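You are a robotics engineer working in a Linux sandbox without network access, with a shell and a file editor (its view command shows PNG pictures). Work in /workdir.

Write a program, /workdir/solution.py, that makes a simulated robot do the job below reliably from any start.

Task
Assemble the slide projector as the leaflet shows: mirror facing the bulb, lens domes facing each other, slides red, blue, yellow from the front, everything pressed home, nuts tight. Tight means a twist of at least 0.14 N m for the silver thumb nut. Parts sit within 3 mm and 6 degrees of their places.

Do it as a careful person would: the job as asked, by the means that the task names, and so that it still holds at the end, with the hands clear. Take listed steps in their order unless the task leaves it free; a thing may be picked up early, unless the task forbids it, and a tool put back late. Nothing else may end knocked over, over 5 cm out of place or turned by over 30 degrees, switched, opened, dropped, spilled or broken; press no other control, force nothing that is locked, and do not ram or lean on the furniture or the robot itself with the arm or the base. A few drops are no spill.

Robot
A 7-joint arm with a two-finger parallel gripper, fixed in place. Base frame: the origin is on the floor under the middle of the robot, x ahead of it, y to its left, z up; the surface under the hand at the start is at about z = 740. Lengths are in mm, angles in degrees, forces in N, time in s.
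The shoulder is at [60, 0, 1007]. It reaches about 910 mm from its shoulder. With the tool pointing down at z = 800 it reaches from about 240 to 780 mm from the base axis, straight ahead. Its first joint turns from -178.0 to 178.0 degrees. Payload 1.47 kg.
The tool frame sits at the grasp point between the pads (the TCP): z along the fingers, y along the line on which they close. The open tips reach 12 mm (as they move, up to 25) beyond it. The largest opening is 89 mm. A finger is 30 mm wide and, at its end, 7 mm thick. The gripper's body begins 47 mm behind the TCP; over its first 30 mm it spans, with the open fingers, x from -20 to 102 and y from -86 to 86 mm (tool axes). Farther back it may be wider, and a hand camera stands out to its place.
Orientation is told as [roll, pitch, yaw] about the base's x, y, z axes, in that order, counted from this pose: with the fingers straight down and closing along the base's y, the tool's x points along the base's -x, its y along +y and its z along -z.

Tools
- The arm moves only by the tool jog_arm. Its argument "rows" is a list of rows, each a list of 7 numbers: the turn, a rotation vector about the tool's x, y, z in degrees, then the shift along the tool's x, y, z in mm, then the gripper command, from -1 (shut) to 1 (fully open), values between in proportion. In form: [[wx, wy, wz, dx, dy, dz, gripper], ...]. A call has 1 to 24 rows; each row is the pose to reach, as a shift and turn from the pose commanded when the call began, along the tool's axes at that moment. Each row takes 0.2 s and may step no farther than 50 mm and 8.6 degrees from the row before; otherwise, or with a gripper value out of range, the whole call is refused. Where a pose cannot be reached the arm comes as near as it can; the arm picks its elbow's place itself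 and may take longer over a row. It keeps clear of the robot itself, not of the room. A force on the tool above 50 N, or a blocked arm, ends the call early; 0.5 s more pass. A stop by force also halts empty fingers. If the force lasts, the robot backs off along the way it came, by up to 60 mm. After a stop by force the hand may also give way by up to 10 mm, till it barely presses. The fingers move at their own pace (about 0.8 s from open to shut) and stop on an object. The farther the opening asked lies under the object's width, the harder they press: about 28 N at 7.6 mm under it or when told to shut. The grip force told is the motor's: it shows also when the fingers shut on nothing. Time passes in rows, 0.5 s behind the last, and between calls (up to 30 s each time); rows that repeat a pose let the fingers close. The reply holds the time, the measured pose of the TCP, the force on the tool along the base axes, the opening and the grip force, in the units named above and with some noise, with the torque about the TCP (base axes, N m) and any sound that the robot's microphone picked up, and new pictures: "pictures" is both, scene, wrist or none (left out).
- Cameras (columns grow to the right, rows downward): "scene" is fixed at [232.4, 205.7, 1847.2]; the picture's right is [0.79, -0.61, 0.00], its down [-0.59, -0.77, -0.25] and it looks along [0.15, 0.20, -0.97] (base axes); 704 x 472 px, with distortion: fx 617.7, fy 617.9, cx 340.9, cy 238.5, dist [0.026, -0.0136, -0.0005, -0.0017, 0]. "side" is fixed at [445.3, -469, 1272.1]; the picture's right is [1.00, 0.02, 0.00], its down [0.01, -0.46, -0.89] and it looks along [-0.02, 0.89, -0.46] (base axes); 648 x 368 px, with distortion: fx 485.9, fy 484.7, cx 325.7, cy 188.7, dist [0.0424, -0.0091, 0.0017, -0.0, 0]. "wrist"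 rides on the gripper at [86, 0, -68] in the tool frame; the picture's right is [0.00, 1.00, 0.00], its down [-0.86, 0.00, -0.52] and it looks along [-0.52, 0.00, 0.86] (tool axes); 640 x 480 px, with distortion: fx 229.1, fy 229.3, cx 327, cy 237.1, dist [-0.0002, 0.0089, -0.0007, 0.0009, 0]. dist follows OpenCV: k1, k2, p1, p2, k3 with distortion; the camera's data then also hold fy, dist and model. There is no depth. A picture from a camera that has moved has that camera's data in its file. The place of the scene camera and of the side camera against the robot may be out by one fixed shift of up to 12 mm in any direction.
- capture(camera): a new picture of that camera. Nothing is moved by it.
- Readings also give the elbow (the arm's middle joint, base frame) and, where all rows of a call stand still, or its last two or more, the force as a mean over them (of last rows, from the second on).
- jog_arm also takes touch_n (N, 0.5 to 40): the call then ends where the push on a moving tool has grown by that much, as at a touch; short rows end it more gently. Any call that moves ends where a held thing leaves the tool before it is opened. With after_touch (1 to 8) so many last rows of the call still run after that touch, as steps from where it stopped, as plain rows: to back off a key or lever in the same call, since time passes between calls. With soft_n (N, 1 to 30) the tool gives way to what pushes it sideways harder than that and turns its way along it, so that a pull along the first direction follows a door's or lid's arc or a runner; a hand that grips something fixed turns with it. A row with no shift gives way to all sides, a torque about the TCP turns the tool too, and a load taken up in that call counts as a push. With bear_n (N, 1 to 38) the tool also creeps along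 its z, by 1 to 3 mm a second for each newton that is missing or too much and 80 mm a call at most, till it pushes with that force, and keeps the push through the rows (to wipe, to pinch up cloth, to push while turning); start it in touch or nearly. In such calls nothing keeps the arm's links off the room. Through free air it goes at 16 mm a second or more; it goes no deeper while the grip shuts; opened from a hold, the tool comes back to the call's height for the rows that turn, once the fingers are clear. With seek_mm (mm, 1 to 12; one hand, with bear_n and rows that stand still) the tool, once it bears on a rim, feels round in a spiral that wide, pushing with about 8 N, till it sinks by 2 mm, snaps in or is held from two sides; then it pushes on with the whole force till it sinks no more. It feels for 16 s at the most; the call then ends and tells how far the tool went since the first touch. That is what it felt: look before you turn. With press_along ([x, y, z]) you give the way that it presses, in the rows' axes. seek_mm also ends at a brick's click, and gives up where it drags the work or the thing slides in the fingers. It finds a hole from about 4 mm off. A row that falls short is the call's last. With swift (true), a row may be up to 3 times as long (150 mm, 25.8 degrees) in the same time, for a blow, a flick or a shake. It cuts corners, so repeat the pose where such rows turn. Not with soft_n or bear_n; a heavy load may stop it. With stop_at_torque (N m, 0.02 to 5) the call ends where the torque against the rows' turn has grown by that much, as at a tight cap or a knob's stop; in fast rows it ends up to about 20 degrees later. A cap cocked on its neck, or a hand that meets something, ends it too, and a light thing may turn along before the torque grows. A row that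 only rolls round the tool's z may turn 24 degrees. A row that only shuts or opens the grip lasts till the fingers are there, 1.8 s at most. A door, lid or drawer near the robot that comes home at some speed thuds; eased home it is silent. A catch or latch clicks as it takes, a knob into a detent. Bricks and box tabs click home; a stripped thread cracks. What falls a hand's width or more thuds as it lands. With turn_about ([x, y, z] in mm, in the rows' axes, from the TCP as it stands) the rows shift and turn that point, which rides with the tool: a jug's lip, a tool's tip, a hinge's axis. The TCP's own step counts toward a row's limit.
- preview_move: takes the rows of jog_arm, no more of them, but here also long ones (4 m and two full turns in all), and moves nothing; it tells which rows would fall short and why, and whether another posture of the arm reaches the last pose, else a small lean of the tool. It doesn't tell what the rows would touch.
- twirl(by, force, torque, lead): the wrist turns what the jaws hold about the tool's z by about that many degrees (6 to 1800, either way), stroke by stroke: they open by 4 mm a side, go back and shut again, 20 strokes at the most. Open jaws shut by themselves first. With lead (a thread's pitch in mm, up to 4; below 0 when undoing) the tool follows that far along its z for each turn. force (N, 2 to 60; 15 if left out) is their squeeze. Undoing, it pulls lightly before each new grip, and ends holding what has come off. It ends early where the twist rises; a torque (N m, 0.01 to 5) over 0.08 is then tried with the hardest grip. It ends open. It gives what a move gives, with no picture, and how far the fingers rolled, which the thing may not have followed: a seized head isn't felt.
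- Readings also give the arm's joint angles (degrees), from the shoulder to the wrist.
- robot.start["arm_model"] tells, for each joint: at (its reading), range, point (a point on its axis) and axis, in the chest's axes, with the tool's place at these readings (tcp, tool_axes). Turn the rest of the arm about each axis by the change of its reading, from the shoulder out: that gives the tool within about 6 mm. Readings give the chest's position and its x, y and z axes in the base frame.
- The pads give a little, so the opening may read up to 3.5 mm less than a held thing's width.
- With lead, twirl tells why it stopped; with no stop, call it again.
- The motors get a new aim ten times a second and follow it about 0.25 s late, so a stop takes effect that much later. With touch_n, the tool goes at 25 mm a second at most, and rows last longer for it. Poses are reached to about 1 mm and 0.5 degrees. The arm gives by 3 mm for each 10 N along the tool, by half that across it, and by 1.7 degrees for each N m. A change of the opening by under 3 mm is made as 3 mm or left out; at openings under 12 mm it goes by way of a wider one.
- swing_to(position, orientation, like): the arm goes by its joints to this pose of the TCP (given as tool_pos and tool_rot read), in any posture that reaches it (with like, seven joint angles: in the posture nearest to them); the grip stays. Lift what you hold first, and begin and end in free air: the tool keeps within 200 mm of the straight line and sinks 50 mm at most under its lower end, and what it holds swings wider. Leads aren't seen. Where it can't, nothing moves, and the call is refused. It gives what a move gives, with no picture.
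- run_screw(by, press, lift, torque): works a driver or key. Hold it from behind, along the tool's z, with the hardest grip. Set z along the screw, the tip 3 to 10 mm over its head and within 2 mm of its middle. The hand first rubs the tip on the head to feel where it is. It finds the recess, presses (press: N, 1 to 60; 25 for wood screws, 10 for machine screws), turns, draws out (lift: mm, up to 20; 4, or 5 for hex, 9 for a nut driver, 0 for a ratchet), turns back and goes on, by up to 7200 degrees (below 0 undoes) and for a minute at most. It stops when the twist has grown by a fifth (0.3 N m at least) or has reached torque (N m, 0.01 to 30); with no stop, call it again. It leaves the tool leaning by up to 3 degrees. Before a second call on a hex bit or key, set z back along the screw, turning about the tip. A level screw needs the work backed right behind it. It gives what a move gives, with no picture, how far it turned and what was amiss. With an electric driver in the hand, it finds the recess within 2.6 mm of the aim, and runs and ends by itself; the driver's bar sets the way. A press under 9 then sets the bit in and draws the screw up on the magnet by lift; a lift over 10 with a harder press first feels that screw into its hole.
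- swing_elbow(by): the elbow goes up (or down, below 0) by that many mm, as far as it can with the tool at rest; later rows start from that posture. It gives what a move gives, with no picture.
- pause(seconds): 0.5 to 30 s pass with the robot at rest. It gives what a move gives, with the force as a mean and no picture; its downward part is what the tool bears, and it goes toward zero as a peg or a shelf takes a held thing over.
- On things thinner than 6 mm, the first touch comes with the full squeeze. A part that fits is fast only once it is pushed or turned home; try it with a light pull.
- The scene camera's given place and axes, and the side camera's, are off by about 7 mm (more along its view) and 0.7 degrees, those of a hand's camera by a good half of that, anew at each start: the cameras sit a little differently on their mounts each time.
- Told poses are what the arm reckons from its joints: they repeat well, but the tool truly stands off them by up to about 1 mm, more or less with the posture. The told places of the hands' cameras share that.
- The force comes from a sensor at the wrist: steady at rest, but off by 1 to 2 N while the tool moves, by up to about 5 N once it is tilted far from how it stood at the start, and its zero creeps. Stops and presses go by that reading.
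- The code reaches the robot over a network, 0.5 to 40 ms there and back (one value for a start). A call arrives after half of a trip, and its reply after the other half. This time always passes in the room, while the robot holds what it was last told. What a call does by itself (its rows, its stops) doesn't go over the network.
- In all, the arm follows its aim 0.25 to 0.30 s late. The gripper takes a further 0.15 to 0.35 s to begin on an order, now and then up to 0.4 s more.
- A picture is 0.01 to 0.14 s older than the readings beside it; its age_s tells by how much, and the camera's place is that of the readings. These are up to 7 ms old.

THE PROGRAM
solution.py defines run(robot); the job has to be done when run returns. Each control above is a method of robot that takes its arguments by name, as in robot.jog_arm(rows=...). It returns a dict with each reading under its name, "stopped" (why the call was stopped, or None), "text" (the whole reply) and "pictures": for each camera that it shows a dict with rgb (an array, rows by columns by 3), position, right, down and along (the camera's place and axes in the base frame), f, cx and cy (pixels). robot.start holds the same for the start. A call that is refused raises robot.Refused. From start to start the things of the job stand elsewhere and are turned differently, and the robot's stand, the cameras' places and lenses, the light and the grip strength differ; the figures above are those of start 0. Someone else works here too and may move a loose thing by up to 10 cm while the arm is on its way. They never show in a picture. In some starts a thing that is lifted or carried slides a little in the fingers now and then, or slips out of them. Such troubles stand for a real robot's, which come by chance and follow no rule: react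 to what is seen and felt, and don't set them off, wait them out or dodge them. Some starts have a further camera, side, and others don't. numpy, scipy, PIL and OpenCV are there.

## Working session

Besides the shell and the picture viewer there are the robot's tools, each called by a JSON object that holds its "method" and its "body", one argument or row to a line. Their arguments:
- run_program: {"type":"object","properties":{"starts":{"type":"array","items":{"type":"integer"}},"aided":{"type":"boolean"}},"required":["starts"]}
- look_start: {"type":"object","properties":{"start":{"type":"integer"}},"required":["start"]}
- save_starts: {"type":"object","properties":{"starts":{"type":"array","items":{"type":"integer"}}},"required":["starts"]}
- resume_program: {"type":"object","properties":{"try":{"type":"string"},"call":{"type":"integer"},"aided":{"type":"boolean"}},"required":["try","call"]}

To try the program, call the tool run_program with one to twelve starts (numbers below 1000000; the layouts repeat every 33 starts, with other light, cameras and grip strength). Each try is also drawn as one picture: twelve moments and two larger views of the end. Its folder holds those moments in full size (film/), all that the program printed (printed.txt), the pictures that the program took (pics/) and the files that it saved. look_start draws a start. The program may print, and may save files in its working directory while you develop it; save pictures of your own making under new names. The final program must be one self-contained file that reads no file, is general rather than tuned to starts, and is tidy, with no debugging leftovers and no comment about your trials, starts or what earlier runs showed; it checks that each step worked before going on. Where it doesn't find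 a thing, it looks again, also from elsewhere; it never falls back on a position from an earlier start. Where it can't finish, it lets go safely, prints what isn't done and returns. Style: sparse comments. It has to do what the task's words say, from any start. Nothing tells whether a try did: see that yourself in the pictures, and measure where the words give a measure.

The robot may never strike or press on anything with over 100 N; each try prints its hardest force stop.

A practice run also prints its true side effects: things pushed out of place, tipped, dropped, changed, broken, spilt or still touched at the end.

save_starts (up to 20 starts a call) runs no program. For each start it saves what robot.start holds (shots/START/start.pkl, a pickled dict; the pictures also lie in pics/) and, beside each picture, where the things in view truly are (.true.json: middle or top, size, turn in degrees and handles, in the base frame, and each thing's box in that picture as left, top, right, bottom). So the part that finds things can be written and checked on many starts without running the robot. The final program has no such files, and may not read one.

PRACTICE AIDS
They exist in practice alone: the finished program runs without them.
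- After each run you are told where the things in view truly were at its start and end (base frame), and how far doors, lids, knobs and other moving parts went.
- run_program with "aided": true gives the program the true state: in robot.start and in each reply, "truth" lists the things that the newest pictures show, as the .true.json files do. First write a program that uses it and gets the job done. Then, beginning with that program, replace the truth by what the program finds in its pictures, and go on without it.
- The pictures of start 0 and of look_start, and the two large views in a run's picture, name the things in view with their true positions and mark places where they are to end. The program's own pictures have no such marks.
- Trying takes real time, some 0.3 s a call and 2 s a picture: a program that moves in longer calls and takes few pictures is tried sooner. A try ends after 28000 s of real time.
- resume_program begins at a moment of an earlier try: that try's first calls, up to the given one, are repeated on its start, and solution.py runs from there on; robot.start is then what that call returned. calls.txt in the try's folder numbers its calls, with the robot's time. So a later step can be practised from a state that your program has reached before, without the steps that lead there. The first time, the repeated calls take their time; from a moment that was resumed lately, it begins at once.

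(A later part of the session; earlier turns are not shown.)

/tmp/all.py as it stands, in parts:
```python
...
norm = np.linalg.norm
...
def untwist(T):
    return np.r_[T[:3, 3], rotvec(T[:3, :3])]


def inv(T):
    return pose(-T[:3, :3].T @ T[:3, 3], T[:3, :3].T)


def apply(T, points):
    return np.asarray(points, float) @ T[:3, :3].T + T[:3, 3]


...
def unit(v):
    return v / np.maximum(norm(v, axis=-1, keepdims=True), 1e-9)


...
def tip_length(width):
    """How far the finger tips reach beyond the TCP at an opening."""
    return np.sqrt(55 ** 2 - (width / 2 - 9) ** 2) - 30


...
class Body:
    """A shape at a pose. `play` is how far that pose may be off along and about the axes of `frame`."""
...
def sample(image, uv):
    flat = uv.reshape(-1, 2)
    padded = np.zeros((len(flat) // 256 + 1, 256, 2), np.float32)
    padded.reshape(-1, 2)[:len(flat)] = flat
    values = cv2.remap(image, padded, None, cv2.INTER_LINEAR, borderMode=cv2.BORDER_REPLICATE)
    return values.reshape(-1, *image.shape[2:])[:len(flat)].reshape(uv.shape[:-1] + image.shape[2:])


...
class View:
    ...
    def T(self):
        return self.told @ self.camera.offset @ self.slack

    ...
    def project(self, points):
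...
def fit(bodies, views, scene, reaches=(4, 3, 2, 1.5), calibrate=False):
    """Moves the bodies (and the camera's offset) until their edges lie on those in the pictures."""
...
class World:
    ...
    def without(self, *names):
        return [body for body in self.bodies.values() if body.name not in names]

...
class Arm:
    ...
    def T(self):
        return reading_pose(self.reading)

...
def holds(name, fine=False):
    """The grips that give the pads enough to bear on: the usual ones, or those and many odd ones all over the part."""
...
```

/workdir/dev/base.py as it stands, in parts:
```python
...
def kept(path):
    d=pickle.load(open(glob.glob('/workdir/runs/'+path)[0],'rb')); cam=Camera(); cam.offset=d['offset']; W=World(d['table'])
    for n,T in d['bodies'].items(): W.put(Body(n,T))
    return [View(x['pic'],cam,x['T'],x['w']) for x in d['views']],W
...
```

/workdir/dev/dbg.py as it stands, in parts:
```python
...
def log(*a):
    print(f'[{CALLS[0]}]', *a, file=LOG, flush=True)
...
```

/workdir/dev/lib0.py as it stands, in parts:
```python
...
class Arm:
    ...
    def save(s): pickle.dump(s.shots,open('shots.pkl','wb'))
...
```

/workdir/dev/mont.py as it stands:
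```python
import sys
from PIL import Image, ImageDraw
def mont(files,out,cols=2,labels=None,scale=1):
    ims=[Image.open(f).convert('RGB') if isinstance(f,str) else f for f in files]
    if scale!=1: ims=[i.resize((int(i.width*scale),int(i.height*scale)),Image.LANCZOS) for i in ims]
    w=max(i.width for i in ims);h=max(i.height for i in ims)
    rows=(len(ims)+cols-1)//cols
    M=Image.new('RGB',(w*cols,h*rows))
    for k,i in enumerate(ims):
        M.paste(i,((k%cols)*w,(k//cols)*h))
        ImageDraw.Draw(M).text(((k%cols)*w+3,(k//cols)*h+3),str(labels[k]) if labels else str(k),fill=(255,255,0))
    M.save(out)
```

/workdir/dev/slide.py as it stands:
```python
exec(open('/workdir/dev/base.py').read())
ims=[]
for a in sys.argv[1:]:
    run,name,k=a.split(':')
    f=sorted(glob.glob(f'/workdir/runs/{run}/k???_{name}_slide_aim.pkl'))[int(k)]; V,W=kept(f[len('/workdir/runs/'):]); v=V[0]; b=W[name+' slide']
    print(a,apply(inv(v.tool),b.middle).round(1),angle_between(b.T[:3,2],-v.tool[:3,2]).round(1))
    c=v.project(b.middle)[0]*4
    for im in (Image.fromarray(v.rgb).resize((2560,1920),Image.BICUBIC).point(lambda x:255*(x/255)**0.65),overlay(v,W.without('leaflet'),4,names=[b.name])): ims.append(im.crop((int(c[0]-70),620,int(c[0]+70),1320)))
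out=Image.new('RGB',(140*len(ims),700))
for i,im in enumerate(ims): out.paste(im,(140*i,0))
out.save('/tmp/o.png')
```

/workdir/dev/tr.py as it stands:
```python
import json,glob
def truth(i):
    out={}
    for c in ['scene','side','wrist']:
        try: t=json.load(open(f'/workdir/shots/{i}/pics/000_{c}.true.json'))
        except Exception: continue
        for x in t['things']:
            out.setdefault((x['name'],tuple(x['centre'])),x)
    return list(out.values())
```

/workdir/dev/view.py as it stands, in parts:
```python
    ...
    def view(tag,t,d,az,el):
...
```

```bash
cd /workdir && sed -n '/== red slide/,$p' runs/029_start87/log.txt | sed -E 's/ +/ /g' | cut -c1-170 | head -90; ls runs/029_start87 | grep -i slide | head -30
```

```text
[315] == red slide
[315] take red slide 2.4 3 23 [1, 0]
[316] travel 12 [-0.06 -0. -0.52 0.18 -0.04 0.23] [ 16. 10. 7. 124. -1. 45. -21.]
[317] spot red slide [-0.14 0.13 0.01 0.56 0.54 -0.37] [0.87 0.57]
[321] down [ 0.01 -0.28 0.59 0.11 -0.15 -0.14] [-0.2 -0.2 0.4]
[322] grip 3 2.9 25.0 [ 0.3 -0.6 0.3] [ 0.01 -0. 0.58 0.01 -0.15 -0.15]
[324] travel 9 [ 1.45 -0.21 1.18 0.07 0.01 0.04] [ 29. 7. 21. 127. -3. 47. -9.]
[325] in hand [-0.92 0.15 -0.07 -0.17 -1.9 0.33] 0.62
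[325] aim [ 0.42 -0.64 0.06] 0.51 259
[329] depth [ 0.3 -0.06 25.71] [-0.2 -0.5 1.3]
[330] depth [ 0.3 0.04 25.51] [-0.3 -0.4 4. ]
[330] depth [ 0.3 0.04 25.51] [-0.3 -0.4 4. ]
[330] depth [ 0.3 0.04 25.51] [-0.3 -0.4 4. ]
[330] depth [ 0.3 0.04 25.51] [-0.3 -0.4 4. ]
[330] depth [ 0.3 0.04 25.51] [-0.3 -0.4 4. ]
[330] depth [ 0.3 0.04 25.51] [-0.3 -0.4 4. ]
[332] travel 3 [ 0.15 0.82 -0.01 -0.23 -0.1 0.02] [ 29. 5. 21. 129. -3. 45. -10.]
[333] in hand [-0.39 0.01 -0.06 0.21 -0.62 0.12] 0.66
[333] aim [0.08 0.22 0.06] 0.5 266
[337] depth [ 1.04 0.82 25.5 ] [-0.9 -0.1 0.7]
[338] depth [ 1.14 0.52 25.3 ] [-1.7 -0.4 5.7]
[338] depth [ 1.14 0.52 25.3 ] [-1.7 -0.4 5.7]
[338] depth [ 1.14 0.52 25.3 ] [-1.7 -0.4 5.7]
[338] depth [ 1.14 0.52 25.3 ] [-1.7 -0.4 5.7]
[338] depth [ 1.14 0.52 25.3 ] [-1.7 -0.4 5.7]
[338] depth [ 1.14 0.52 25.3 ] [-1.7 -0.4 5.7]
[340] travel 14 [ 0.33 0.23 -1. 0.3 -0.2 -0.38] [ 36. 7. 19. 106. -2. 67. 74.]
[343] travel 22 [ 0.31 -0.09 0.1 0.1 0. 0.02] [ 24. 8. 25. 106. -4. 67. -71.]
[344] remeasure bed [ 1.05 0.18 -0.01] 0.33
[344] remeasure carrier [-0.86 0.42 0.66] 0.46
[345] travel 11 [-0.81 0.25 -0.03 -0.1 0.15 -0.24] [ 28. 5. 22. 130. -2. 44. -10.]
[346] in hand [-0.21 -0.03 -0.06 0.21 -0.53 0.02] 0.67
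[346] aim [-0.1 -0.17 0.04] 0.5 235
[350] depth [ 0.19 -0.12 24.61] [-0.6 -0.3 0.5]
[351] depth [ 0.39 0.38 24.41] [-0.7 -1.5 5.2]
[351] depth [ 0.39 0.38 24.41] [-0.7 -1.5 5.2]
[351] depth [ 0.39 0.38 24.41] [-0.7 -1.5 5.2]
[351] depth [ 0.39 0.38 24.41] [-0.7 -1.5 5.2]
[351] depth [ 0.39 0.38 24.41] [-0.7 -1.5 5.2]
[351] depth [ 0.39 0.38 24.41] [-0.7 -1.5 5.2]
[353] travel 3 [0.4 0.87 1.02 0. 0.1 0.22] [ 28. 5. 22. 130. -2. 43. -10.]
[354] in hand [-0.22 -0.02 -0.05 0.12 -0.75 0.07] 0.68
[354] aim [ 0.04 -0.15 0.03] 0.51 271
[358] depth [ 0.31 0.16 24.53] [-0.6 0.2 0.5]
[359] depth [ 0.51 0.46 24.53] [-1.4 -1.3 4.1]
[359] depth [ 0.51 0.46 24.53] [-1.4 -1.3 4.1]
[359] depth [ 0.51 0.46 24.53] [-1.4 -1.3 4.1]
[359] depth [ 0.51 0.46 24.53] [-1.4 -1.3 4.1]
[359] depth [ 0.51 0.46 24.53] [-1.4 -1.3 4.1]
[359] depth [ 0.51 0.46 24.53] [-1.4 -1.3 4.1]
[361] travel 3 [-0.75 1.22 -0.06 0.04 0.05 0.3 ] [ 27. 4. 22. 131. -2. 42. -10.]
[362] in hand [ 0.06 -0.08 -0.05 0.21 -0.15 -0.06] 0.68
[362] aim [-0.08 0.15 0.03] 0.47 279
[366] depth [-0.44 0.05 24.66] [-1.1 -0.2 1. ]
[367] depth [-0.04 0.25 24.66] [-2.1 -1.4 4.6]
[367] depth [-0.04 0.25 24.66] [-2.1 -1.4 4.6]
[367] depth [-0.04 0.25 24.66] [-2.1 -1.4 4.6]
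[367] depth [-0.04 0.25 24.66] [-2.1 -1.4 4.6]
[367] depth [-0.04 0.25 24.66] [-2.1 -1.4 4.6]
[367] depth [-0.04 0.25 24.66] [-2.1 -1.4 4.6]
[369] travel 3 [-0.16 0.48 0.34 0.19 0.28 0.06] [ 27. 4. 22. 131. -2. 41. -10.]
[370] in hand [-0.08 0.04 -0.01 -0.15 -0.57 0.06] 0.68
[370] aim [0.03 0.11 0.01] 0.48 246
[374] depth [-0.13 0.03 24.16] [-0.3 -0.3 0.5]
[375] depth [ 0.27 0.23 24.06] [-1.5 -1.9 4.8]
[375] depth [ 0.27 0.23 24.06] [-1.5 -1.9 4.8]
[375] depth [ 0.27 0.23 24.06] [-1.5 -1.9 4.8]
[375] depth [ 0.27 0.23 24.06] [-1.5 -1.9 4.8]
[375] depth [ 0.27 0.23 24.06] [-1.5 -1.9 4.8]
[375] depth [ 0.27 0.23 24.06] [-1.5 -1.9 4.8]
[377] travel 3 [-0.41 0.42 -0.19 0.03 0.31 0.1 ] [ 27. 4. 22. 132. -2. 40. -11.]
[378] in hand [-0.02 0.01 -0.02 -0.05 -0.34 0.03] 0.68
[378] aim [0.08 0.24 0.02] 0.5 252
[382] depth [-0.08 -0.19 24.17] [-1. -0.6 0.7]
[383] depth [ 0.32 0.01 24.07] [-2.1 -1.8 4.5]
[383] depth [ 0.32 0.01 24.07] [-2.1 -1.8 4.5]
[383] depth [ 0.32 0.01 24.07] [-2.1 -1.8 4.5]
[383] depth [ 0.32 0.01 24.07] [-2.1 -1.8 4.5]
[383] depth [ 0.32 0.01 24.07] [-2.1 -1.8 4.5]
[383] depth [ 0.32 0.01 24.07] [-2.1 -1.8 4.5]
[384] TROUBLE it does not go into its place
[386] aside red slide [499.6 192.23 748.69] rack
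[387] travel 10 [ 1.01 0.22 -0.78 -0.07 -0.02 -0.2 ] [ 14. 11. 10. 129. -1. 35. -22.]
[388] in hand [ 0.28 -0.03 0. 0.03 0.55 -0.01] 0.65
[388] aim [-0.15 -0.26 -0.06] 0.41 263
[390] depth [-0.38 -0.02 20.6 ] [-0.8 0. 0.5]
[391] depth [ 0.02 -0.02 20.6 ] [-2.3 -0.7 4. ]
[391] depth [ 0.02 -0.02 20.6 ] [-2.3 -0.7 4. ]
[391] depth [ 0.02 -0.02 20.6 ] [-2.3 -0.7 4. ]
[391] depth [ 0.02 -0.02 20.6 ] [-2.3 -0.7 4. ]
k043_red_slide.pkl
k044_red_slide_aim.pkl
k045_red_slide_aim.pkl
k046_red_slide_aim.pkl
k047_red_slide_aim.pkl
k048_red_slide_aim.pkl
k049_red_slide_aim.pkl
k050_red_slide_aim.pkl
k051_red_slide_aim.pkl
k052_red_slide_aim.pkl
k053_red_slide_aim.pkl
k054_red_slide_aim.pkl
k055_red_slide_aim.pkl
k056_red_slide_aim.pkl
k057_red_slide_aim.pkl
k058_red_slide_aim.pkl
k059_red_slide_aim.pkl
k060_red_slide_aim.pkl
k061_red_slide_aim.pkl
k062_red_slide_aim.pkl
k063_red_slide_aim.pkl
k064_red_slide_aim.pkl
k065_red_slide_aim.pkl
k066_red_slide_aim.pkl
k067_red_slide_aim.pkl
k068_red_slide_aim.pkl
k069_red_slide_aim.pkl
k070_red_slide_aim.pkl
k071_red_slide_aim.pkl
k072_red_slide_aim.pkl
```

```bash
cd /workdir && grep -n "def fit" -A75 src/d_sight.py | head -130
```

```text
1:def fit(bodies, views, scene, reaches=(4, 3, 2, 1.5), calibrate=False):
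2-    """Moves the bodies (and the camera's offset) until their edges lie on those in the pictures."""
3-    camera, first_view = views[0].camera, 6 + 6 * len(bodies)
4-    mount = (8, 8, 8, 1, 1, 1) if calibrate else (1e-3,) * 6
5-    slack = (0.25, 0.25, 0.25, 0.05, 0.05, 0.05) if len(views) > 1 else (1e-3,) * 6
6-    stiffness = np.concatenate([mount, *[b.play for b in bodies], *[slack] * len(views)]) ** -2.0
7-    scene = [b for b in scene if b.name not in [a.name for a in bodies]] + bodies
8-    for round_, reach in enumerate(reaches):
9-        if round_ % 2 == 0:
10-            outlines = [(i, k, Outline(body, view, scene))
11-                        for i, body in enumerate(bodies) for k, view in enumerate(views)]
12-        state = [untwist(camera.offset) * calibrate, *[b.change for b in bodies],
13-                 *[untwist(v.slack) * (len(views) > 1) for v in views]]
14-        found = []
15-        for i, k, outline in outlines:
16-            if len(outline.points) > 3:
17-                normal, miss, weight = outline.measure(reach)
18-                columns = np.r_[0:6, 6 + 6 * i:12 + 6 * i, first_view + 6 * k:first_view + 6 * k + 6]
19-                found.append((columns, outline.slopes(normal), miss, weight))
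20-        step = np.zeros(len(stiffness))
21-        for scale in (0.6, 0.35, 0.25):
22-            H, g = np.diag(stiffness), -stiffness * np.concatenate(state)
23-            for columns, J, miss, weight in found:
24-                weighted = J.T * weight / (1 + ((miss - J @ step[columns]) / (scale * reach)) ** 2) ** 2
25-                H[np.ix_(columns, columns)] += weighted @ J
26-                g[columns] += weighted @ miss
27-            step = np.linalg.solve(H, g)
28-        camera.offset = camera.offset @ twist(step[:6] * calibrate)
29-        for body, change in zip(bodies, step[6:].reshape(-1, 6)):
30-            body.nudge(change)
31-        for view, change in zip(views, step[first_view:].reshape(-1, 6)):
32-            view.slack = view.slack @ twist(change)
33-
34-
35-def agreement(body, views, scene):
36-    """The share of a body's edges that the pictures bear out."""
37-    hits = total = 0
38-    for view in views:
39-        outline = Outline(body, view, scene)
40-        if len(outline.points) > 3:
41-            _, miss, weight = outline.measure(2.5)
42-            due = np.clip(norm(outline.change, axis=1) / 15, 0.2, 1) / norm(body.middle - view.eye)
43-            hits, total = hits + due @ (weight * np.exp(-(miss / 0.9) ** 2)), total + due.sum()
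44-    return hits / (total + 0.06)
45-
46-
47-def best_fit(guesses, views, scene, lead=0.1):
48-    """Fits rival guesses by their edges alone and returns the best; the first has a lead."""
49-    for body in guesses:
50-        fit([body], views, scene, (6, 4, 3, 2, 1.5, 1.5))
51-        body.match = agreement(body, views, scene)
52-    return max(guesses, key=lambda body: body.match + lead * (body is guesses[0]))
53-
54-
55-def blur(image, sigma):
56-    small = cv2.resize(np.float32(image), None, fx=1 / 8, fy=1 / 8, interpolation=cv2.INTER_AREA)
57-    return cv2.resize(cv2.GaussianBlur(small, (0, 0), sigma / 8), image.shape[1::-1])
58-
59-
60-def table_points(view):
61-    """Points of the green table top that show in a view."""
62-    log = np.log(cv2.blur(view.rgb, (7, 7)) + 12.0)
63-    green = (log[..., 1] - 0.6 * log[..., 0] - 0.4 * log[..., 2]) * view.clear
64-    mask = np.uint8(green > np.quantile(green, 0.9) - 0.06)
65-    _, labels, stats, _ = cv2.connectedComponentsWithStats(cv2.erode(mask, np.ones((9, 9), np.uint8)))
66-    large = (stats[labels, cv2.CC_STAT_AREA] > 0.2 * stats[1:, cv2.CC_STAT_AREA].max(initial=0)) & (labels > 0)
67-    points = view.on_plane(np.argwhere(large[::6, ::6])[:, ::-1] * 6, TABLE_Z)
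68-    return points[norm(points[:, :2], axis=1) < 1150]
69-
70-
71-class Evidence:
72-    """For each pixel, how much better a material explains it than the known bodies do."""
73-
74-    def __init__(self, view, known, table):
75-        self.view, self.maps = view, {}
76-        h, w = view.rgb.shape[:2]
```

```bash
cd /workdir && cat > dev/sl2.py <<'E'
import glob,re,sys
for f in sorted(glob.glob('/workdir/runs/0[23][0-9]_start*/log.txt')):
    if f.split('/')[3][:3] not in sys.argv[1:]: continue
    t=re.sub(' +',' ',open(f).read())
    for sec in t.split('== ')[1:]:
        if 'slide' not in sec.split('\n')[0]: continue
        L=sec.split('\n'); 
        take=[l for l in L if '] take' in l]; inh=[l.split('in hand')[1] for l in L if 'in hand' in l]; pr=[l.split('pressed')[1] for l in L if 'pressed' in l]
        print(f.split('/')[3][:3]+'_'+f.split('/')[3][9:],L[0][:3],take[0].split('slide')[1] if take else '', 'n=%d'%len(inh), inh[0] if inh else '', pr[0] if pr else '')
E
python3 dev/sl2.py 022 023 029
```

```text
022_31 red  2.4 3 23 [0, 0] n=1  [ 0.02 0.08 0. -0.05 0.04 0.18] 0.83  [ 0.43 0.51 -0.52] [-1.5 -0.4 4.8]
022_31 blu  2.4 3 23 [0, 0] n=1  [-0.22 0.04 -0.06 -0.02 -0.78 0.07] 0.82  [0.46 1.02 0.12] [-1.6 -0.6 8.9]
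022_31 yel  2.4 3 23 [0, 0] n=1  [-0.17 0.02 -0.02 0.06 -0.5 0.09] 0.81  [ 0.74 0.11 -0.92] [-0.7 -1.7 5.2]
022_32 red  2.4 3 23 [0, 0] n=1  [-0.29 0.07 -0.09 -0.2 -1.03 0.09] 0.78  [ 0.38 0.39 -1.14] [ 0.3 -1.4 4.8]
022_32 blu  2.4 3 23 [0, 0] n=1  [-0.22 0.05 -0.05 -0.11 -0.82 0.03] 0.78  [ 0.75 1.05 -0.53] [-1. -1.7 9.2]
022_32 yel  2.4 3 23 [0, 0] n=1  [-0.12 0.12 -0.04 -0.28 -0.49 0.19] 0.75  [ 0.38 0.48 -0.48] [-0.2 0.5 4.7]
022_61 red  2.4 3 23 [0, 0] n=1  [-0.07 0.12 -0.05 -0.14 -0.37 0.21] 0.79  [1.49 0.59 1.05] [ 0.6 -1.2 5.2]
022_61 blu  2.4 3 23 [1, 0] n=1  [ 0.1 0.14 -0.02 -0.22 0.19 0.25] 0.76  [0.39 1.19 0.3 ] [-1. -2.2 9.2]
022_61 yel  2.4 3 23 [0, 0] n=1  [ 0.22 0.06 0.01 -0.1 0.42 0.1 ] 0.76  [-0.08 1.18 -0.12] [ 0.8 -0.4 5.2]
022_62 red  2.4 3 23 [1, 0] n=1  [-0.49 0.05 -0.07 0.07 -1.38 0.09] 0.75  [ 0.5 0.2 -0.64] [-0.7 -0.2 4.6]
022_62 blu  2.4 3 23 [0, 0] n=5  [-0.45 0.11 -0.06 -0.05 -1.23 0.19] 0.75  [0.31 0.57 0.47] [-2.4 -2.4 10.2]
022_62 yel  2.4 3 23 [0, 1] n=1  [-0.2 -0.05 -0.06 0.21 -0.69 -0.09] 0.69  [-0.09 0.63 0.04] [-1. -1.1 5.2]
023_66 red  2.4 3 23 [0, 0] n=1  [ 0.14 -0.04 -0.02 0.19 0.18 0.06] 0.81  [ 0.64 0.08 -0.66] [-0.2 -0.8 4.2]
023_66 blu  2.4 3 23 [0, 0] n=1  [ 0.08 0.06 -0. -0.01 0.15 0.19] 0.79  [0.42 0.34 0.12] [-2.3 -2.9 8.2]
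023_66 yel  2.4 3 23 [0, 0] n=1  [ 0.05 0.03 -0.02 0.07 0.11 0.07] 0.77  [ 0.68 0.44 -0.47] [-0.3 -0.2 5. ]
023_67 red  2.4 3 23 [0, 0] n=1  [-0.27 0.1 -0. -0.17 -0.69 0.17] 0.71  [0.46 0.78 0.44] [ 0.2 -0.2 4.3]
023_67 blu  2.4 3 23 [0, 0] n=2  [-0.1 0.05 -0.02 -0.13 -0.34 0.09] 0.73  [0.41 1.01 0.19] [-1.4 -2.1 10.6]
023_67 yel  2.4 3 23 [0, 0] n=1  [-0.32 0.11 -0.1 -0.23 -0.97 0.18] 0.73  [ 0.36 0.6 -0.15] [-0.3 -0.8 5.2]
023_69 red  2.4 3 23 [1, 0] n=1  [-0.31 0.07 -0.11 -0.18 -1.17 0.1 ] 0.8  [0.9 0.04 0.08] [ 0. -0.2 4.9]
023_69 blu  2.4 3 23 [0, 0] n=1  [-0.06 0.06 -0.09 -0.11 -0.38 0.14] 0.78  [ 1.13 0.8 -0.53] [-2.7 -3.4 10.3]
023_69 yel  2.4 3 23 [0, 0] n=1  [-0.27 -0.02 -0.09 -0.02 -0.95 -0.05] 0.8  [-0.31 0.58 -1.21] [-1.1 0.4 3.8]
023_72 red  2.4 3 23 [0, 0] n=1  [-0.11 0.01 -0.03 -0.09 -0.55 0.02] 0.79  [ 0.95 -0.18 0.54] [ 0.4 -0.5 4. ]
023_72 blu  2.4 3 23 [0, 0] n=11  [ 2.58 0.02 0.21 -0.11 -8.43 0.03] 0.78  [0.73 0.44 8.07] [-0.7 0.2 2.9]
023_72 yel  2.4 3 23 [0, 0] n=1  [ 0.16 -0. -0. -0.06 0.32 -0. ] 0.69  [0.57 0.39 4.4 ] [-0.9 -0.4 4.6]
023_75 red  2.4 3 23 [1, 0] n=1  [-0.34 -0.01 0.05 -0.13 -0.65 -0.06] 0.79  [ 1.11 0.14 -0.12] [-0.1 -0.8 4.2]
023_75 blu  2.4 3 23 [0, 0] n=1  [-0.21 0.01 -0.01 -0.1 -0.59 -0. ] 0.79  [0.39 0.62 0.17] [-1.6 -2.3 9.1]
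023_75 yel  2.4 3 23 [0, 0] n=1  [-0.06 0.09 -0. -0.23 -0.43 0.13] 0.77  [-0.09 1.3 0.63] [-1.3 -1. 4.7]
023_77 red  2.4 3 23 [0, 0] n=1  [-0.08 0.1 0. 0.01 0.02 0.17] 0.83  [-0.47 0.21 -0.63] [-2.2 -2.7 4.4]
023_77 blu  2.4 3 23 [0, 0] n=1  [-0.07 0.1 -0.03 -0.1 -0.05 0.1 ] 0.81  [-0.07 0.3 -0.32] [-3. -4.2 10.2]
023_77 yel  3.1 3 23 [15, 15] n=1  [ 0.05 -0.01 -0.02 0.06 0.03 -0. ] 0.78  [ 0.19 0.8 -0.32] [-1.2 -1.7 5.3]
023_79 red  2.4 3 23 [0, 0] n=1  [-0.16 -0.06 -0.05 0.08 -0.73 -0.1 ] 0.82  [0.58 0.57 0.01] [-0.1 0.7 4.9]
023_79 blu  2.4 3 23 [0, 0] n=1  [-0.24 0.05 -0.08 -0.07 -0.87 0.08] 0.76  [ 0.66 0.49 -0.01] [-1.4 -1.3 9.6]
023_79 yel  2.4 3 23 [0, 0] n=1  [-0.32 0.1 -0.06 -0.15 -1.05 0.17] 0.77  [-0.01 0.67 -0.68] [-0.7 0. 3.9]
023_82 red  2.4 3 23 [0, 0] n=1  [-0.02 0.02 -0.01 -0.2 -0.28 -0.07] 0.83  [ 0.19 0.27 -0.28] [-0.1 0. 4.6]
023_82 blu  2.4 3 23 [0, 0] n=1  [-0.23 -0.07 -0.04 0.03 -0.71 -0.2 ] 0.81  [ 0.76 0.31 -0. ] [-1.1 -0.7 8.4]
023_82 yel  2.4 3 23 [0, 0] n=1  [ 0.05 0.06 -0.03 -0.2 -0.09 0.03] 0.78  [ 0.88 0.69 -0.26] [1. 0.6 4.7]
029_101 red  3.1 3 23 [16, 15] n=1  [ 0.08 0.01 -0.01 0.13 -0.14 0.05] 0.82  [ 0.25 0.85 -0.67] [0.1 0. 4.9]
029_101 blu  2.4 3 23 [0, 0] n=9  [0.49 0.03 0.12 0.08 1.4 0.05] 0.76  [0.67 0.66 6.56] [-0.4 -0.1 4. ]
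029_101 yel  2.4 3 23 [0, 0] n=1  [-0.33 0.12 -0.06 -0.09 -0.92 0.21] 0.74  [ 0.06 0.38 -0.74] [-1.8 -2.1 4.5]
029_106 red  2.4 3 23 [0, 0] n=1  [-0.21 0.03 -0.05 -0.1 -0.84 0.03] 0.66  [ 0.21 0.15 -0.86] [0.1 0.4 4.3]
029_106 blu  2.4 3 23 [1, 0] n=1  [-0.02 0.09 -0.06 -0.17 -0.52 0.12] 0.65  [ 0.49 0.59 -0.69] [-3.5 -2.7 10.6]
029_106 yel  2.4 3 23 [0, 0] n=1  [-0.06 0.05 -0.03 -0.08 -0.6 0.02] 0.66  [ 0.15 0.51 -0.97] [-1.6 -1.1 3.9]
029_70 red  2.4 3 23 [0, 0] n=1  [-0.35 -0.02 -0.07 -0.03 -1.03 -0.07] 0.84  [0.54 0.64 0.9 ] [ 0.4 -0.9 4.7]
029_70 blu  2.4 3 23 [0, 0] n=1  [ 0.13 0.05 -0. -0.1 0.21 0.04] 0.81  [0.85 0.81 3.1 ] [-0.7 -2.7 10. ]
029_70 yel  2.4 3 23 [0, 0] n=1  [-0.01 0.03 -0.04 -0.03 -0.22 0.07] 0.8  [0.45 0.86 0.07] [-1.4 -2.8 5.2]
029_74 red  2.4 3 23 [1, 0] n=1  [-0.32 0.19 0.02 -0.25 -0.62 0.31] 0.79  [0.26 0.99 0.43] [-0.1 -0.3 4.3]
029_74 blu  2.4 3 23 [0, 0] n=1  [-0.16 0.13 -0.01 -0.26 -0.49 0.12] 0.78  [1.31 0.78 0.83] [-1.8 -2.6 10.5]
029_74 yel  2.4 3 23 [0, 0] n=1  [ 0.05 0.09 0.06 -0.13 0.05 0.09] 0.77  [0.34 0.34 0.93] [ 0.2 -0.6 4.7]
029_76 red  2.4 3 23 [0, 0] n=1  [ 0.05 -0.05 -0.04 0.09 0.06 -0.1 ] 0.72  [ 0.28 0.38 -1.04] [0.2 0.3 4.3]
029_76 blu  2.4 3 23 [0, 0] n=1  [ 0.02 0.11 -0.04 -0.32 0.05 0.09] 0.73  [0.29 0.8 0.39] [-0.4 -1.6 9.3]
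029_76 yel  2.4 3 23 [0, 0] n=1  [ 0.06 0.05 -0.03 -0.11 0.16 0.07] 0.78  [0.83 0.47 0.63] [-0.5 -0.9 5.4]
029_85 red  2.4 3 23 [0, 0] n=1  [-0.12 0.06 -0.13 -0.2 -0.72 0.04] 0.72  [ 0.49 0.79 -0.3 ] [-0.4 -0.7 4.9]
029_85 blu  2.4 3 23 [0, 0] n=1  [-0.03 0.06 -0.11 -0.27 -0.3 -0.01] 0.73  [0.82 0.64 0.44] [-1.6 -2.6 10.7]
029_85 yel  2.4 3 23 [0, 0] n=1  [-0.15 0.04 -0.1 -0.13 -0.69 -0.04] 0.71  [0.07 0.32 0.1 ] [-0.8 -1.3 5.2]
029_86 red  2.4 3 23 [0, 0] n=1  [-0.37 0.02 -0.06 -0.21 -1.21 -0.04] 0.76  [ 0.54 0.14 -0.76] [ 0.2 -0.9 4.6]
029_86 blu  2.4 3 23 [0, 0] n=1  [-0.11 0.04 -0.04 -0.12 -0.61 0.04] 0.7  [ 0.59 1.18 -0.02] [-0.9 -1.5 10.2]
029_86 yel  2.4 3 23 [0, 0] n=1  [ 0.05 0.07 -0.01 -0.18 -0.11 0.1 ] 0.71  [-0.23 1.12 0.19] [ 0.8 -0.3 4. ]
029_87 red  2.4 3 23 [1, 0] n=49  [-0.92 0.15 -0.07 -0.17 -1.9 0.33] 0.62 
```

```bash
cd /workdir && ls runs/029_start101 | grep slide; ls runs/023_start72 | grep slide; python3 dev/slide.py 029_start87:red:0 029_start87:red:6 029_start101:blue:0 023_start72:blue:0
```

```text
k045_red_slide.pkl
k046_red_slide_set.pkl
k047_blue_slide.pkl
k048_blue_slide_aim.pkl
k049_blue_slide_aim.pkl
k050_blue_slide_aim.pkl
k051_blue_slide_aim.pkl
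k052_blue_slide_aim.pkl
k053_blue_slide_aim.pkl
k054_blue_slide_aim.pkl
k055_blue_slide_aim.pkl
k056_find_blue_slide.pkl
k057_blue_slide.pkl
k058_blue_slide.pkl
k059_blue_slide_aim.pkl
k060_blue_slide_set.pkl
k061_yellow_slide.pkl
k062_yellow_slide_aim.pkl
k063_yellow_slide_set.pkl
state_blue_slide.pkl
state_red_slide.pkl
state_yellow_slide.pkl
k051_red_slide.pkl
k052_red_slide_aim.pkl
k053_red_slide_set.pkl
k054_blue_slide.pkl
k055_blue_slide.pkl
k056_blue_slide_aim.pkl
k057_blue_slide_aim.pkl
k058_blue_slide_aim.pkl
k059_blue_slide_aim.pkl
k060_blue_slide_aim.pkl
k061_blue_slide_aim.pkl
k062_blue_slide_aim.pkl
k063_blue_slide_aim.pkl
k064_blue_slide_aim.pkl
k065_find_blue_slide.pkl
k066_blue_slide.pkl
k067_blue_slide.pkl
k068_blue_slide_aim.pkl
k069_blue_slide_aim.pkl
k070_blue_slide_set.pkl
k071_yellow_slide.pkl
k072_yellow_slide_aim.pkl
k073_yellow_slide_set.pkl
state_blue_slide.pkl
state_red_slide.pkl
state_yellow_slide.pkl
029_start87:red:0 [-1.9  0.2 30.4] 1.9
029_start87:red:6 [-4.3 -0.1 30. ] 4.9
029_start101:blue:0 [ 1.2 -0.  30.6] 1.4
023_start72:blue:0 [-1.9  0.1 30.4] 8.4
```

View /tmp/o.png

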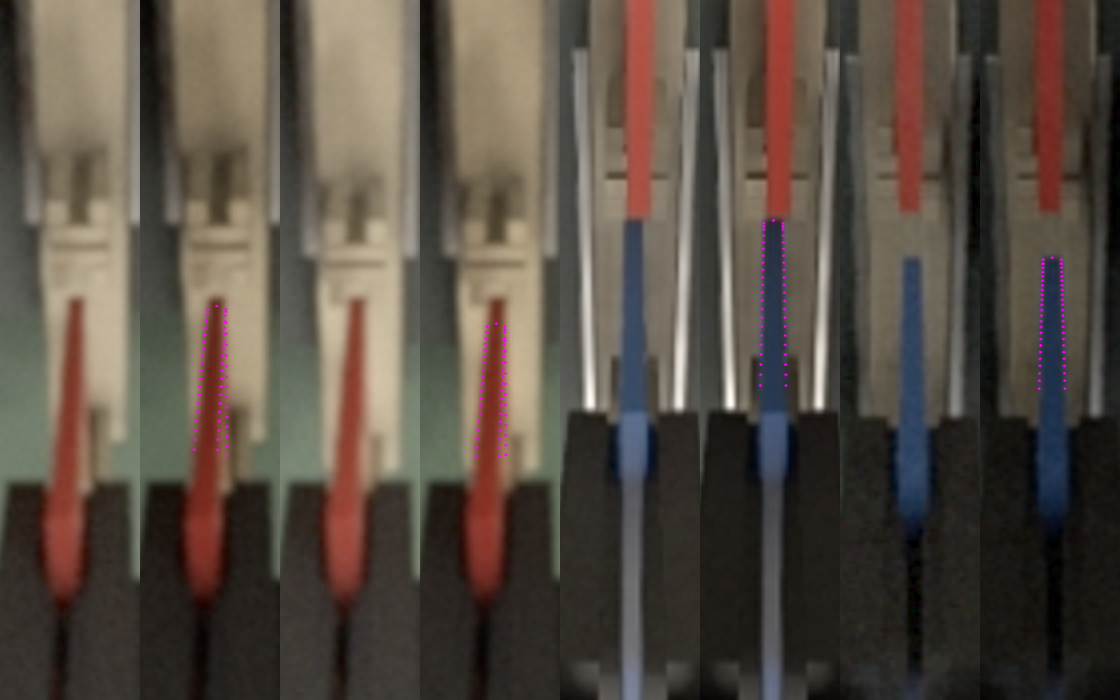

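```bash
cd /workdir && cat > dev/sl3.py <<'E'
exec(open('/workdir/dev/base.py').read())
import re
rows=[];tags=[]
for d in sorted(glob.glob('/workdir/runs/02[239]_start*')):
    for c in ('red','blue','yellow'):
        fs=sorted(glob.glob(f'{d}/k???_{c}_slide_aim.pkl'))
        if not fs: continue
        V,W=kept(fs[0][len('/workdir/runs/'):]); v=V[0]
        s=np.arange(-15,80,0.25); yy=np.arange(-4,4.1,0.5)
        P=np.stack(np.broadcast_arrays(24.8,yy[None],s[:,None]),-1)
        rows.append(sample(v.rgb,np.float32(v.project(apply(v.tool,P))[0]))); tags.append(d[-6:]+c)
im=np.concatenate(rows,1)[::-1]
im=(255*(im/255)**0.7).astype('u1')
for z in (5.4,55.4): im[int((80-z)*4),::3]=255
Image.fromarray(im).resize((im.shape[1]*3//2,im.shape[0]*2)).save('/tmp/o.png'); print(tags)
E
python3 dev/sl3.py
```

```text
['tart31red', 'tart31blue', 'tart31yellow', 'tart32red', 'tart32blue', 'tart32yellow', 'tart61red', 'tart61blue', 'tart61yellow', 'tart62red', 'tart62blue', 'tart62yellow', 'tart66red', 'tart66blue', 'tart66yellow', 'tart67red', 'tart67blue', 'tart67yellow', 'tart69red', 'tart69blue', 'tart69yellow', 'tart72red', 'tart72blue', 'tart72yellow', 'tart75red', 'tart75blue', 'tart75yellow', 'tart77red', 'tart77blue', 'tart77yellow', 'tart79red', 'tart79blue', 'tart79yellow', 'tart82red', 'tart82blue', 'tart82yellow', 'art101blue', 'art101yellow', 'art106red', 'art106blue', 'art106yellow', 'tart70red', 'tart70blue', 'tart70yellow', 'tart74red', 'tart74blue', 'tart74yellow', 'tart76red', 'tart76blue', 'tart76yellow', 'tart85red', 'tart85blue', 'tart85yellow', 'tart86red', 'tart86blue', 'tart86yellow', 'tart87red']
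```

View /tmp/o.png

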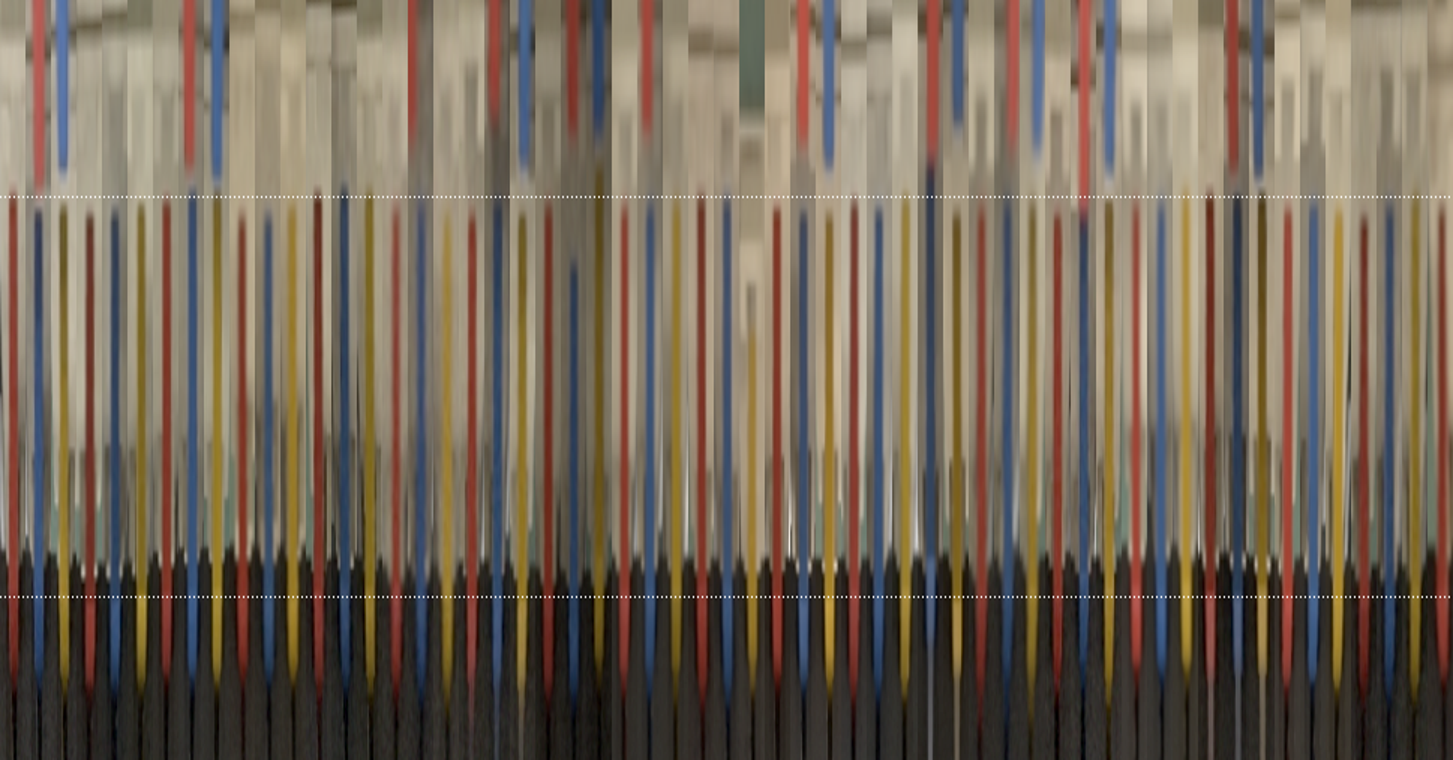

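```bash
cd /workdir && sed -n 85,258p src/a_geom.py; cat dev/ed.py dev/final.py
```

```text
def orthonormal(M):
    u, _, v = np.linalg.svd(M)
    return u @ v


# ---------------------------------------------------------------- solid models

# Colour of a top face, and how much darker and brighter the material may look.
MATERIALS = {
    'table': ((78, 97, 81), 0.45, 1.4),
    'wood': ((165, 143, 106), 0.45, 1.3),
    'rack': ((135, 104, 70), 0.4, 1.25),
    'iron': ((66, 74, 70), 0.25, 1.35),
    'black': ((43, 42, 41), 0.15, 1.7),
    'steel': ((160, 160, 157), 0.5, 1.7),
    'cream': ((180, 170, 141), 0.55, 1.3),
    'brass': ((128, 94, 32), 0.4, 2.0),
    'maroon': ((90, 40, 35), 0.45, 1.4),
    'green': ((47, 108, 70), 0.45, 1.4),
    'red': ((142, 42, 32), 0.45, 1.4),
    'blue': ((48, 74, 130), 0.4, 1.4),
    'yellow': ((175, 138, 36), 0.5, 1.35),
    'paper': ((140, 137, 126), 0.55, 1.5),
    'glass': ((128, 129, 112), 0.55, 1.3),
    'hole': ((46, 35, 22), 0.1, 2.0),
}
MATERIAL = {name: i for i, name in enumerate(MATERIALS)}
COLOURS = np.array([m[0] for m in MATERIALS.values()], float)


def solid(material, x, y, z, axis=-1, edges=True):
    """A box, or the cylinder along `axis` inside it. A lone number is a half size."""
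    span = np.array([sorted(s) if np.ndim(s) else (-s, s) for s in (x, y, z)], float)
    return span.mean(1), np.diff(span)[:, 0] / 2, axis, MATERIAL[material], edges


def rod(material, radius, z, x=0, y=0, edges=True):
    return solid(material, (x - radius, x + radius), (y - radius, y + radius), z, 2, edges)


def spread(half, step):
    n = max(1, int(round(2 * half / step)))
    return ((np.arange(n) + 0.5) / n * 2 - 1) * half


class Shape:
    def __init__(self, solids, step=3.0):
        self.centre, self.half, self.axis, self.material, self.crisp = map(np.array, zip(*solids))
        self.step = step
        self.round = np.flatnonzero(self.axis >= 0)
        self.radial = 1 - np.eye(3)[self.axis[self.round]]
        self.radius = (self.half[self.round] * self.radial).max(1, initial=0)
        low, high = (self.centre - self.half).min(0), (self.centre + self.half).max(0)
        self.middle, self.size = (low + high) / 2, high - low
        self.reach = norm(self.size) / 2

    def depths(self, points):
        """Signed distance of each point from each solid."""
        rel = points[:, None] - self.centre
        q = np.abs(rel) - self.half
        out = norm(np.maximum(q, 0), axis=2) + np.minimum(q.max(2), 0)
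        if len(self.round):
            side = norm(rel[:, self.round] * self.radial, axis=2) - self.radius
            end = (q[:, self.round] * (1 - self.radial)).sum(2)
            out[:, self.round] = (np.hypot(np.maximum(side, 0), np.maximum(end, 0))
                                  + np.minimum(np.maximum(side, end), 0))
        return out

    def cast(self, origin, rays):
        """Where rays from one origin first hit: ray parameter, material and normal."""
        rel = origin - self.centre
        slope = 1 / np.where(np.abs(rays) < 1e-9, 1e-9, rays)
        near, far = 0, np.inf
        for k in range(3):
            mid = -slope[:, k, None] * rel[:, k]
            half = np.abs(slope[:, k, None]) * self.half[:, k]
            near, far = np.maximum(near, mid - half), np.minimum(far, mid + half)
        if len(self.round):
            flat = rel[self.round] * self.radial
            a, b = rays ** 2 @ self.radial.T + 1e-12, rays @ flat.T
            disc = b * b - a * ((flat ** 2).sum(1) - self.radius ** 2)
            root = np.where(disc > 0, np.sqrt(np.abs(disc)), -np.inf)
            near[:, self.round] = np.maximum(near[:, self.round], (-b - root) / a)
            far[:, self.round] = np.minimum(far[:, self.round], (root - b) / a)
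        near[near >= far] = np.inf
        i = near.argmin(1)
        t = near[np.arange(len(rays)), i]
        local = (rel[i] + np.minimum(t, 1e3)[:, None] * rays) / self.half[i]
        face = np.eye(3)[np.abs(local).argmax(1)]
        mantle = (self.axis[i] >= 0) & (np.abs(local[np.arange(len(i)), self.axis[i]]) < 0.999)
        face[mantle] = 1 - np.eye(3)[self.axis[i][mantle]]
        return t, self.material[i], unit(face * local)

    def rim(self, i, step):
        n = max(8, int(2 * np.pi * self.half[i, self.axis[i] - 1] / step))
        angles = np.arange(n) * 2 * np.pi / n
        return np.roll(np.c_[0 * angles, np.cos(angles), np.sin(angles)], self.axis[i], 1)

    @cached_property
    def creases(self):
        """Points on the outer edges: place, tangent and outward direction."""
        rows = []
        for i in np.flatnonzero(self.crisp):
            c, h, axes = self.centre[i], self.half[i], np.eye(3)
            if self.axis[i] >= 0:
                for end, out in itertools.product((-1, 1), self.rim(i, self.step)):
                    along = end * axes[self.axis[i]]
                    rows.append((c + h * (along + out), along, out))
                continue
            for k, s, t in itertools.product(range(3), (-1, 1), (-1, 1)):
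                a, b = s * axes[k - 1], t * axes[k - 2]
                if h[k] > 0.5:
                    rows += [(c + h * (a + b) + u * axes[k], a, b) for u in spread(h[k], max(self.step, h[k] / 25))]
        P, A, B = map(np.array, zip(*rows))
        keep = np.ones(len(P), bool)
        for s, t in ((1, 1), (1, -1), (-1, 1)):
            keep &= self.depths(P + 0.02 * (s * A + t * B)).min(1) > 0
        return P[keep], np.cross(A, B)[keep], (A + B)[keep]

    def edges(self, eye):
        """The creases, and the cylinders' outlines as seen from `eye`."""
        rows = [self.creases]
        for i, radial, r in zip(self.round, self.radial, self.radius):
            to_eye = (eye - self.centre[i]) * radial
            along = 1 - radial
            length = self.half[i] @ along
            if self.crisp[i] and length > 1 and norm(to_eye) > r:
                u = spread(length, self.step)[:, None]
                for side in (-1, 1):
                    out = rot(along, side * np.degrees(np.arccos(r / norm(to_eye)))) @ unit(to_eye)
                    rows.append((self.centre[i] + r * out + u * along, along + 0 * u, out + 0 * u))
        return [np.concatenate(column) for column in zip(*rows)]

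    @cached_property
    def patches(self):
        """Points spread over what shows from outside, the lesser colours early: place, normal and material."""
        rng, rows = np.random.default_rng(0), []
        for direction in unit(rng.normal(size=(120, 3))):
            eye = self.middle + 6 * self.reach * direction
            rays = self.middle + rng.uniform(-0.5, 0.5, (50, 3)) * self.size - eye
            t, material, normal = self.cast(eye, rays)
            hit = np.isfinite(t)
            rows.append((eye + t[hit, None] * rays[hit], normal[hit], material[hit]))
        columns = [np.concatenate(column) for column in zip(*rows)]
        share = np.bincount(columns[2])[columns[2]] / len(columns[2])
        order = np.argsort(rng.exponential(np.where(share > 0.08, share, 1) ** 0.5))
        return [column[order] for column in columns]

    @cached_property
    def skin(self):
        """Points all over the outer surface, for clearance checks."""
        step, rows = max(3.0, self.step), []
        for i, (c, h) in enumerate(zip(self.centre, self.half)):
            ticks = [np.linspace(-s, s, int(2 * s / step) + 2) for s in h]
            for k in range(3) if self.axis[i] < 0 else [self.axis[i]]:
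                grid = np.meshgrid(*[t[[0, -1]] if j == k else t for j, t in enumerate(ticks)])
                rows.append(c + np.stack(grid, -1).reshape(-1, 3))
            if self.axis[i] >= 0:
                along = np.eye(3)[self.axis[i]]
                rows += [c + h * self.rim(i, step) + u * along for u in ticks[self.axis[i]]]
        points = np.concatenate(rows)
        depth = np.concatenate([self.depths(p).min(1) for p in np.array_split(points, 20)])
        return points[np.abs(depth) < 0.01]

    @cached_property
    def corners(self):
        return self.skin[ConvexHull(self.skin).vertices]

    @cached_property
    def main(self):
        """The material that shows most."""
        return np.bincount(self.patches[2][self.patches[2] != MATERIAL['glass']]).argmax()


def sub(f,a,b,n=1):
    f='/workdir/src/'+f if '/' not in f else f
    s=open(f).read(); assert s.count(a)>=1,(f,a); open(f,'w').write(s.replace(a,b,n))
import glob,re,ast
s=''.join(open(f).read() for f in sorted(glob.glob('/workdir/src/*.py')))
out=[l for l in s.split('\n') if not re.match(r'\s*(log|keep|mark)\(',l) and not l.endswith('# DEV')]
s=re.sub(r'\n{4,}','\n\n\n','\n'.join(out)).rstrip()+'\n'
s=re.sub(r'\n+(# -{20,})',r'\n\n\n\1',s)
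tree=ast.parse(s); open('/workdir/solution.py','w').write(s)
print(len(s.split('\n')),'lines; long:',[(i+1,len(l)) for i,l in enumerate(s.split('\n')) if len(l)>120])
words=re.findall(r'\w+',s)
defs=[n.name for n in ast.walk(tree) if isinstance(n,(ast.FunctionDef,ast.ClassDef))]+[t.id for n in tree.body if isinstance(n,ast.Assign) for x in n.targets for t in ast.walk(x) if isinstance(t,ast.Name)]
print('unused',[d for d in defs if words.count(d)<2])
loads={n.attr for n in ast.walk(tree) if isinstance(n,ast.Attribute) and isinstance(n.ctx,ast.Load)}
print('unread attrs',{n.attr for n in ast.walk(tree) if isinstance(n,ast.Attribute) and isinstance(n.ctx,ast.Store)}-loads)
for f in ast.walk(tree):
    if isinstance(f,ast.FunctionDef):
        st={n.id for n in ast.walk(f) if isinstance(n,ast.Name) and isinstance(n.ctx,ast.Store)}|{a.arg for a in f.args.args}
        ld={n.id for n in ast.walk(f) if isinstance(n,ast.Name) and isinstance(n.ctx,ast.Load)}
        if st-ld-{'_','self'}: print('unused local',f.name,st-ld-{'_','self'})
```

```bash
cd /workdir && cat > dev/sl4.py <<'E'
exec(open('/workdir/dev/base.py').read())
def corner_offset(body, view):
    side = np.sign(apply(inv(body.T), view.eye)[1])
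    offsets = np.arange(-12, 12, 0.1)
    lines = [(x, side * (body.shape.size[1] / 2 + y), 0) for x in (-4, 0, 4) for y in offsets]
    tints = sample(view.lab, view.project(apply(body.T, lines))[0])[:, 1:].reshape(3, -1, 2)
    ridge = tints[1] - (tints[0] + tints[2]) / 2
    strength = np.maximum(ridge @ unit(ridge[:20].mean(0)), 0)
    return side * offsets[12 + np.argmax(strength[:-24] - strength[24:])], side
rows=[];res=[]
for d in sorted(glob.glob('/workdir/runs/02[239]_start*')):
    out=[]
    for c in ('red','blue','yellow'):
        fs=sorted(glob.glob(f'{d}/k???_{c}_slide_aim.pkl'))
        if not fs: continue
        V,W=kept(fs[0][len('/workdir/runs/'):]); v=V[0]; n=c+' slide'
        g=min((inv(h.T) for h in holds(n) if abs(h.T[1,3])<1e-3 and abs(h.T[2,3]-55.4)<1.2 or abs(h.T[2,2])<.99),key=lambda g:norm(untwist(inv(v.tool@g)@W[n].T)*(1,1,1,3,3,3))+20*(abs(g[2,2])<.99))
        b=Body(n,v.tool@g,(0.01,0.25,0.01,0.5,0.01,0.5),v.tool); fit([b],[v],W.without(n))
        o,side=corner_offset(b,v)
        s=np.arange(15,35,.1); L=sample(v.lab,v.project(apply(v.tool,[(15,y,z) for y in (-5,5) for z in s]))[0])[:,0].reshape(2,-1).mean(0)
        f=s[8+np.argmax(L[16:]-L[:-16])]-tip_length(v.width)
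        old=apply(inv(b.T)@W[n].T,(0,side*24.8,0)); 
        out.append('%s %5.1f old %5.1f fing %5.1f'%(c[:3],o*side,old[1]*side-24.8-old[2]/2,f))
    print(d[-11:],' | '.join(out))
E
python3 dev/sl4.py
```

```text
022_start31 red  -0.2 old   0.0 fing  -0.5 | blu  -1.3 old  -0.8 fing   0.8 | yel  -0.9 old  -0.6 fing  -1.1
022_start32 red  -1.5 old  -1.1 fing  -2.4 | blu  -1.3 old  -0.9 fing  -2.6 | yel  -0.7 old  -0.5 fing  -2.2
022_start61 red  -0.3 old  -0.4 fing  -1.8 | blu   0.2 old   0.2 fing   2.6 | yel  -1.1 old   0.5 fing  -1.2
022_start62 red  -1.5 old  -1.6 fing  -1.4 | blu  -1.4 old  -1.4 fing  -1.8 | yel  -0.8 old  -0.7 fing  -1.4
023_start66 red  -0.1 old   0.3 fing  -1.9 | blu   0.2 old   0.2 fing  -1.5 | yel   0.1 old   0.1 fing  -1.7
023_start67 red  -1.0 old  -0.8 fing  -2.5 | blu  -0.8 old  -0.4 fing  -2.2 | yel  -1.4 old  -1.1 fing  -2.6
023_start68 
023_start69 red  -1.4 old  -1.3 fing  -1.7 | blu  -0.6 old  -0.4 fing  -1.7 | yel  -1.6 old  -1.0 fing  -2.2
023_start72 red  -0.7 old  -0.5 fing  -2.2 | blu  -4.4 old  -4.2 fing  -2.6 | yel   1.0 old   0.4 fing  -1.9
023_start73 
023_start75 red  -1.0 old  -0.8 fing  -1.6 | blu  -0.9 old  -0.7 fing  -1.5 | yel  -0.5 old  -0.4 fing  -1.6
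023_start77 red  -0.2 old  -0.1 fing  -1.5 | blu  -0.3 old  -0.1 fing  -1.0 | yel  -0.3 old   0.0 fing  -1.0
023_start79 red  -0.6 old  -0.7 fing  -2.2 | blu  -1.3 old  -0.9 fing   2.5 | yel  -1.4 old  -1.2 fing  -2.2
023_start82 red  -0.5 old  -0.2 fing  -1.2 | blu  -1.0 old  -0.8 fing  -1.3 | yel  -0.1 old  -0.0 fing  -0.8
29_start101 blu   1.1 old   1.6 fing  -0.5 | yel  -1.3 old  -1.1 fing   0.0
29_start106 red  -0.9 old  -0.9 fing  -2.3 | blu  -0.5 old  -0.4 fing  -1.2 | yel  -0.8 old  -0.5 fing  -1.3
029_start70 red  -1.1 old  -1.2 fing  -0.8 | blu  -1.9 old   0.3 fing  -1.4 | yel  -0.8 old  -0.2 fing  -1.3
029_start74 red  -0.7 old  -0.8 fing  -0.9 | blu  -0.5 old  -0.5 fing  -1.0 | yel  -0.0 old   0.1 fing  -0.9
029_start76 red  -0.2 old   0.1 fing  -2.1 | blu  -0.1 old   0.0 fing   3.2 | yel  -1.6 old   0.2 fing  -2.5
029_start85 red  -0.8 old  -0.7 fing  -1.7 | blu  -0.5 old  -0.3 fing   3.3 | yel  -0.9 old  -0.7 fing  -1.8
029_start86 red  -1.7 old  -1.3 fing  -2.2 | blu  -0.7 old  -0.6 fing  -2.1 | yel  -0.1 old  -0.0 fing  -2.3
029_start87 red  -1.2 old  -2.4 fing  -1.5
```

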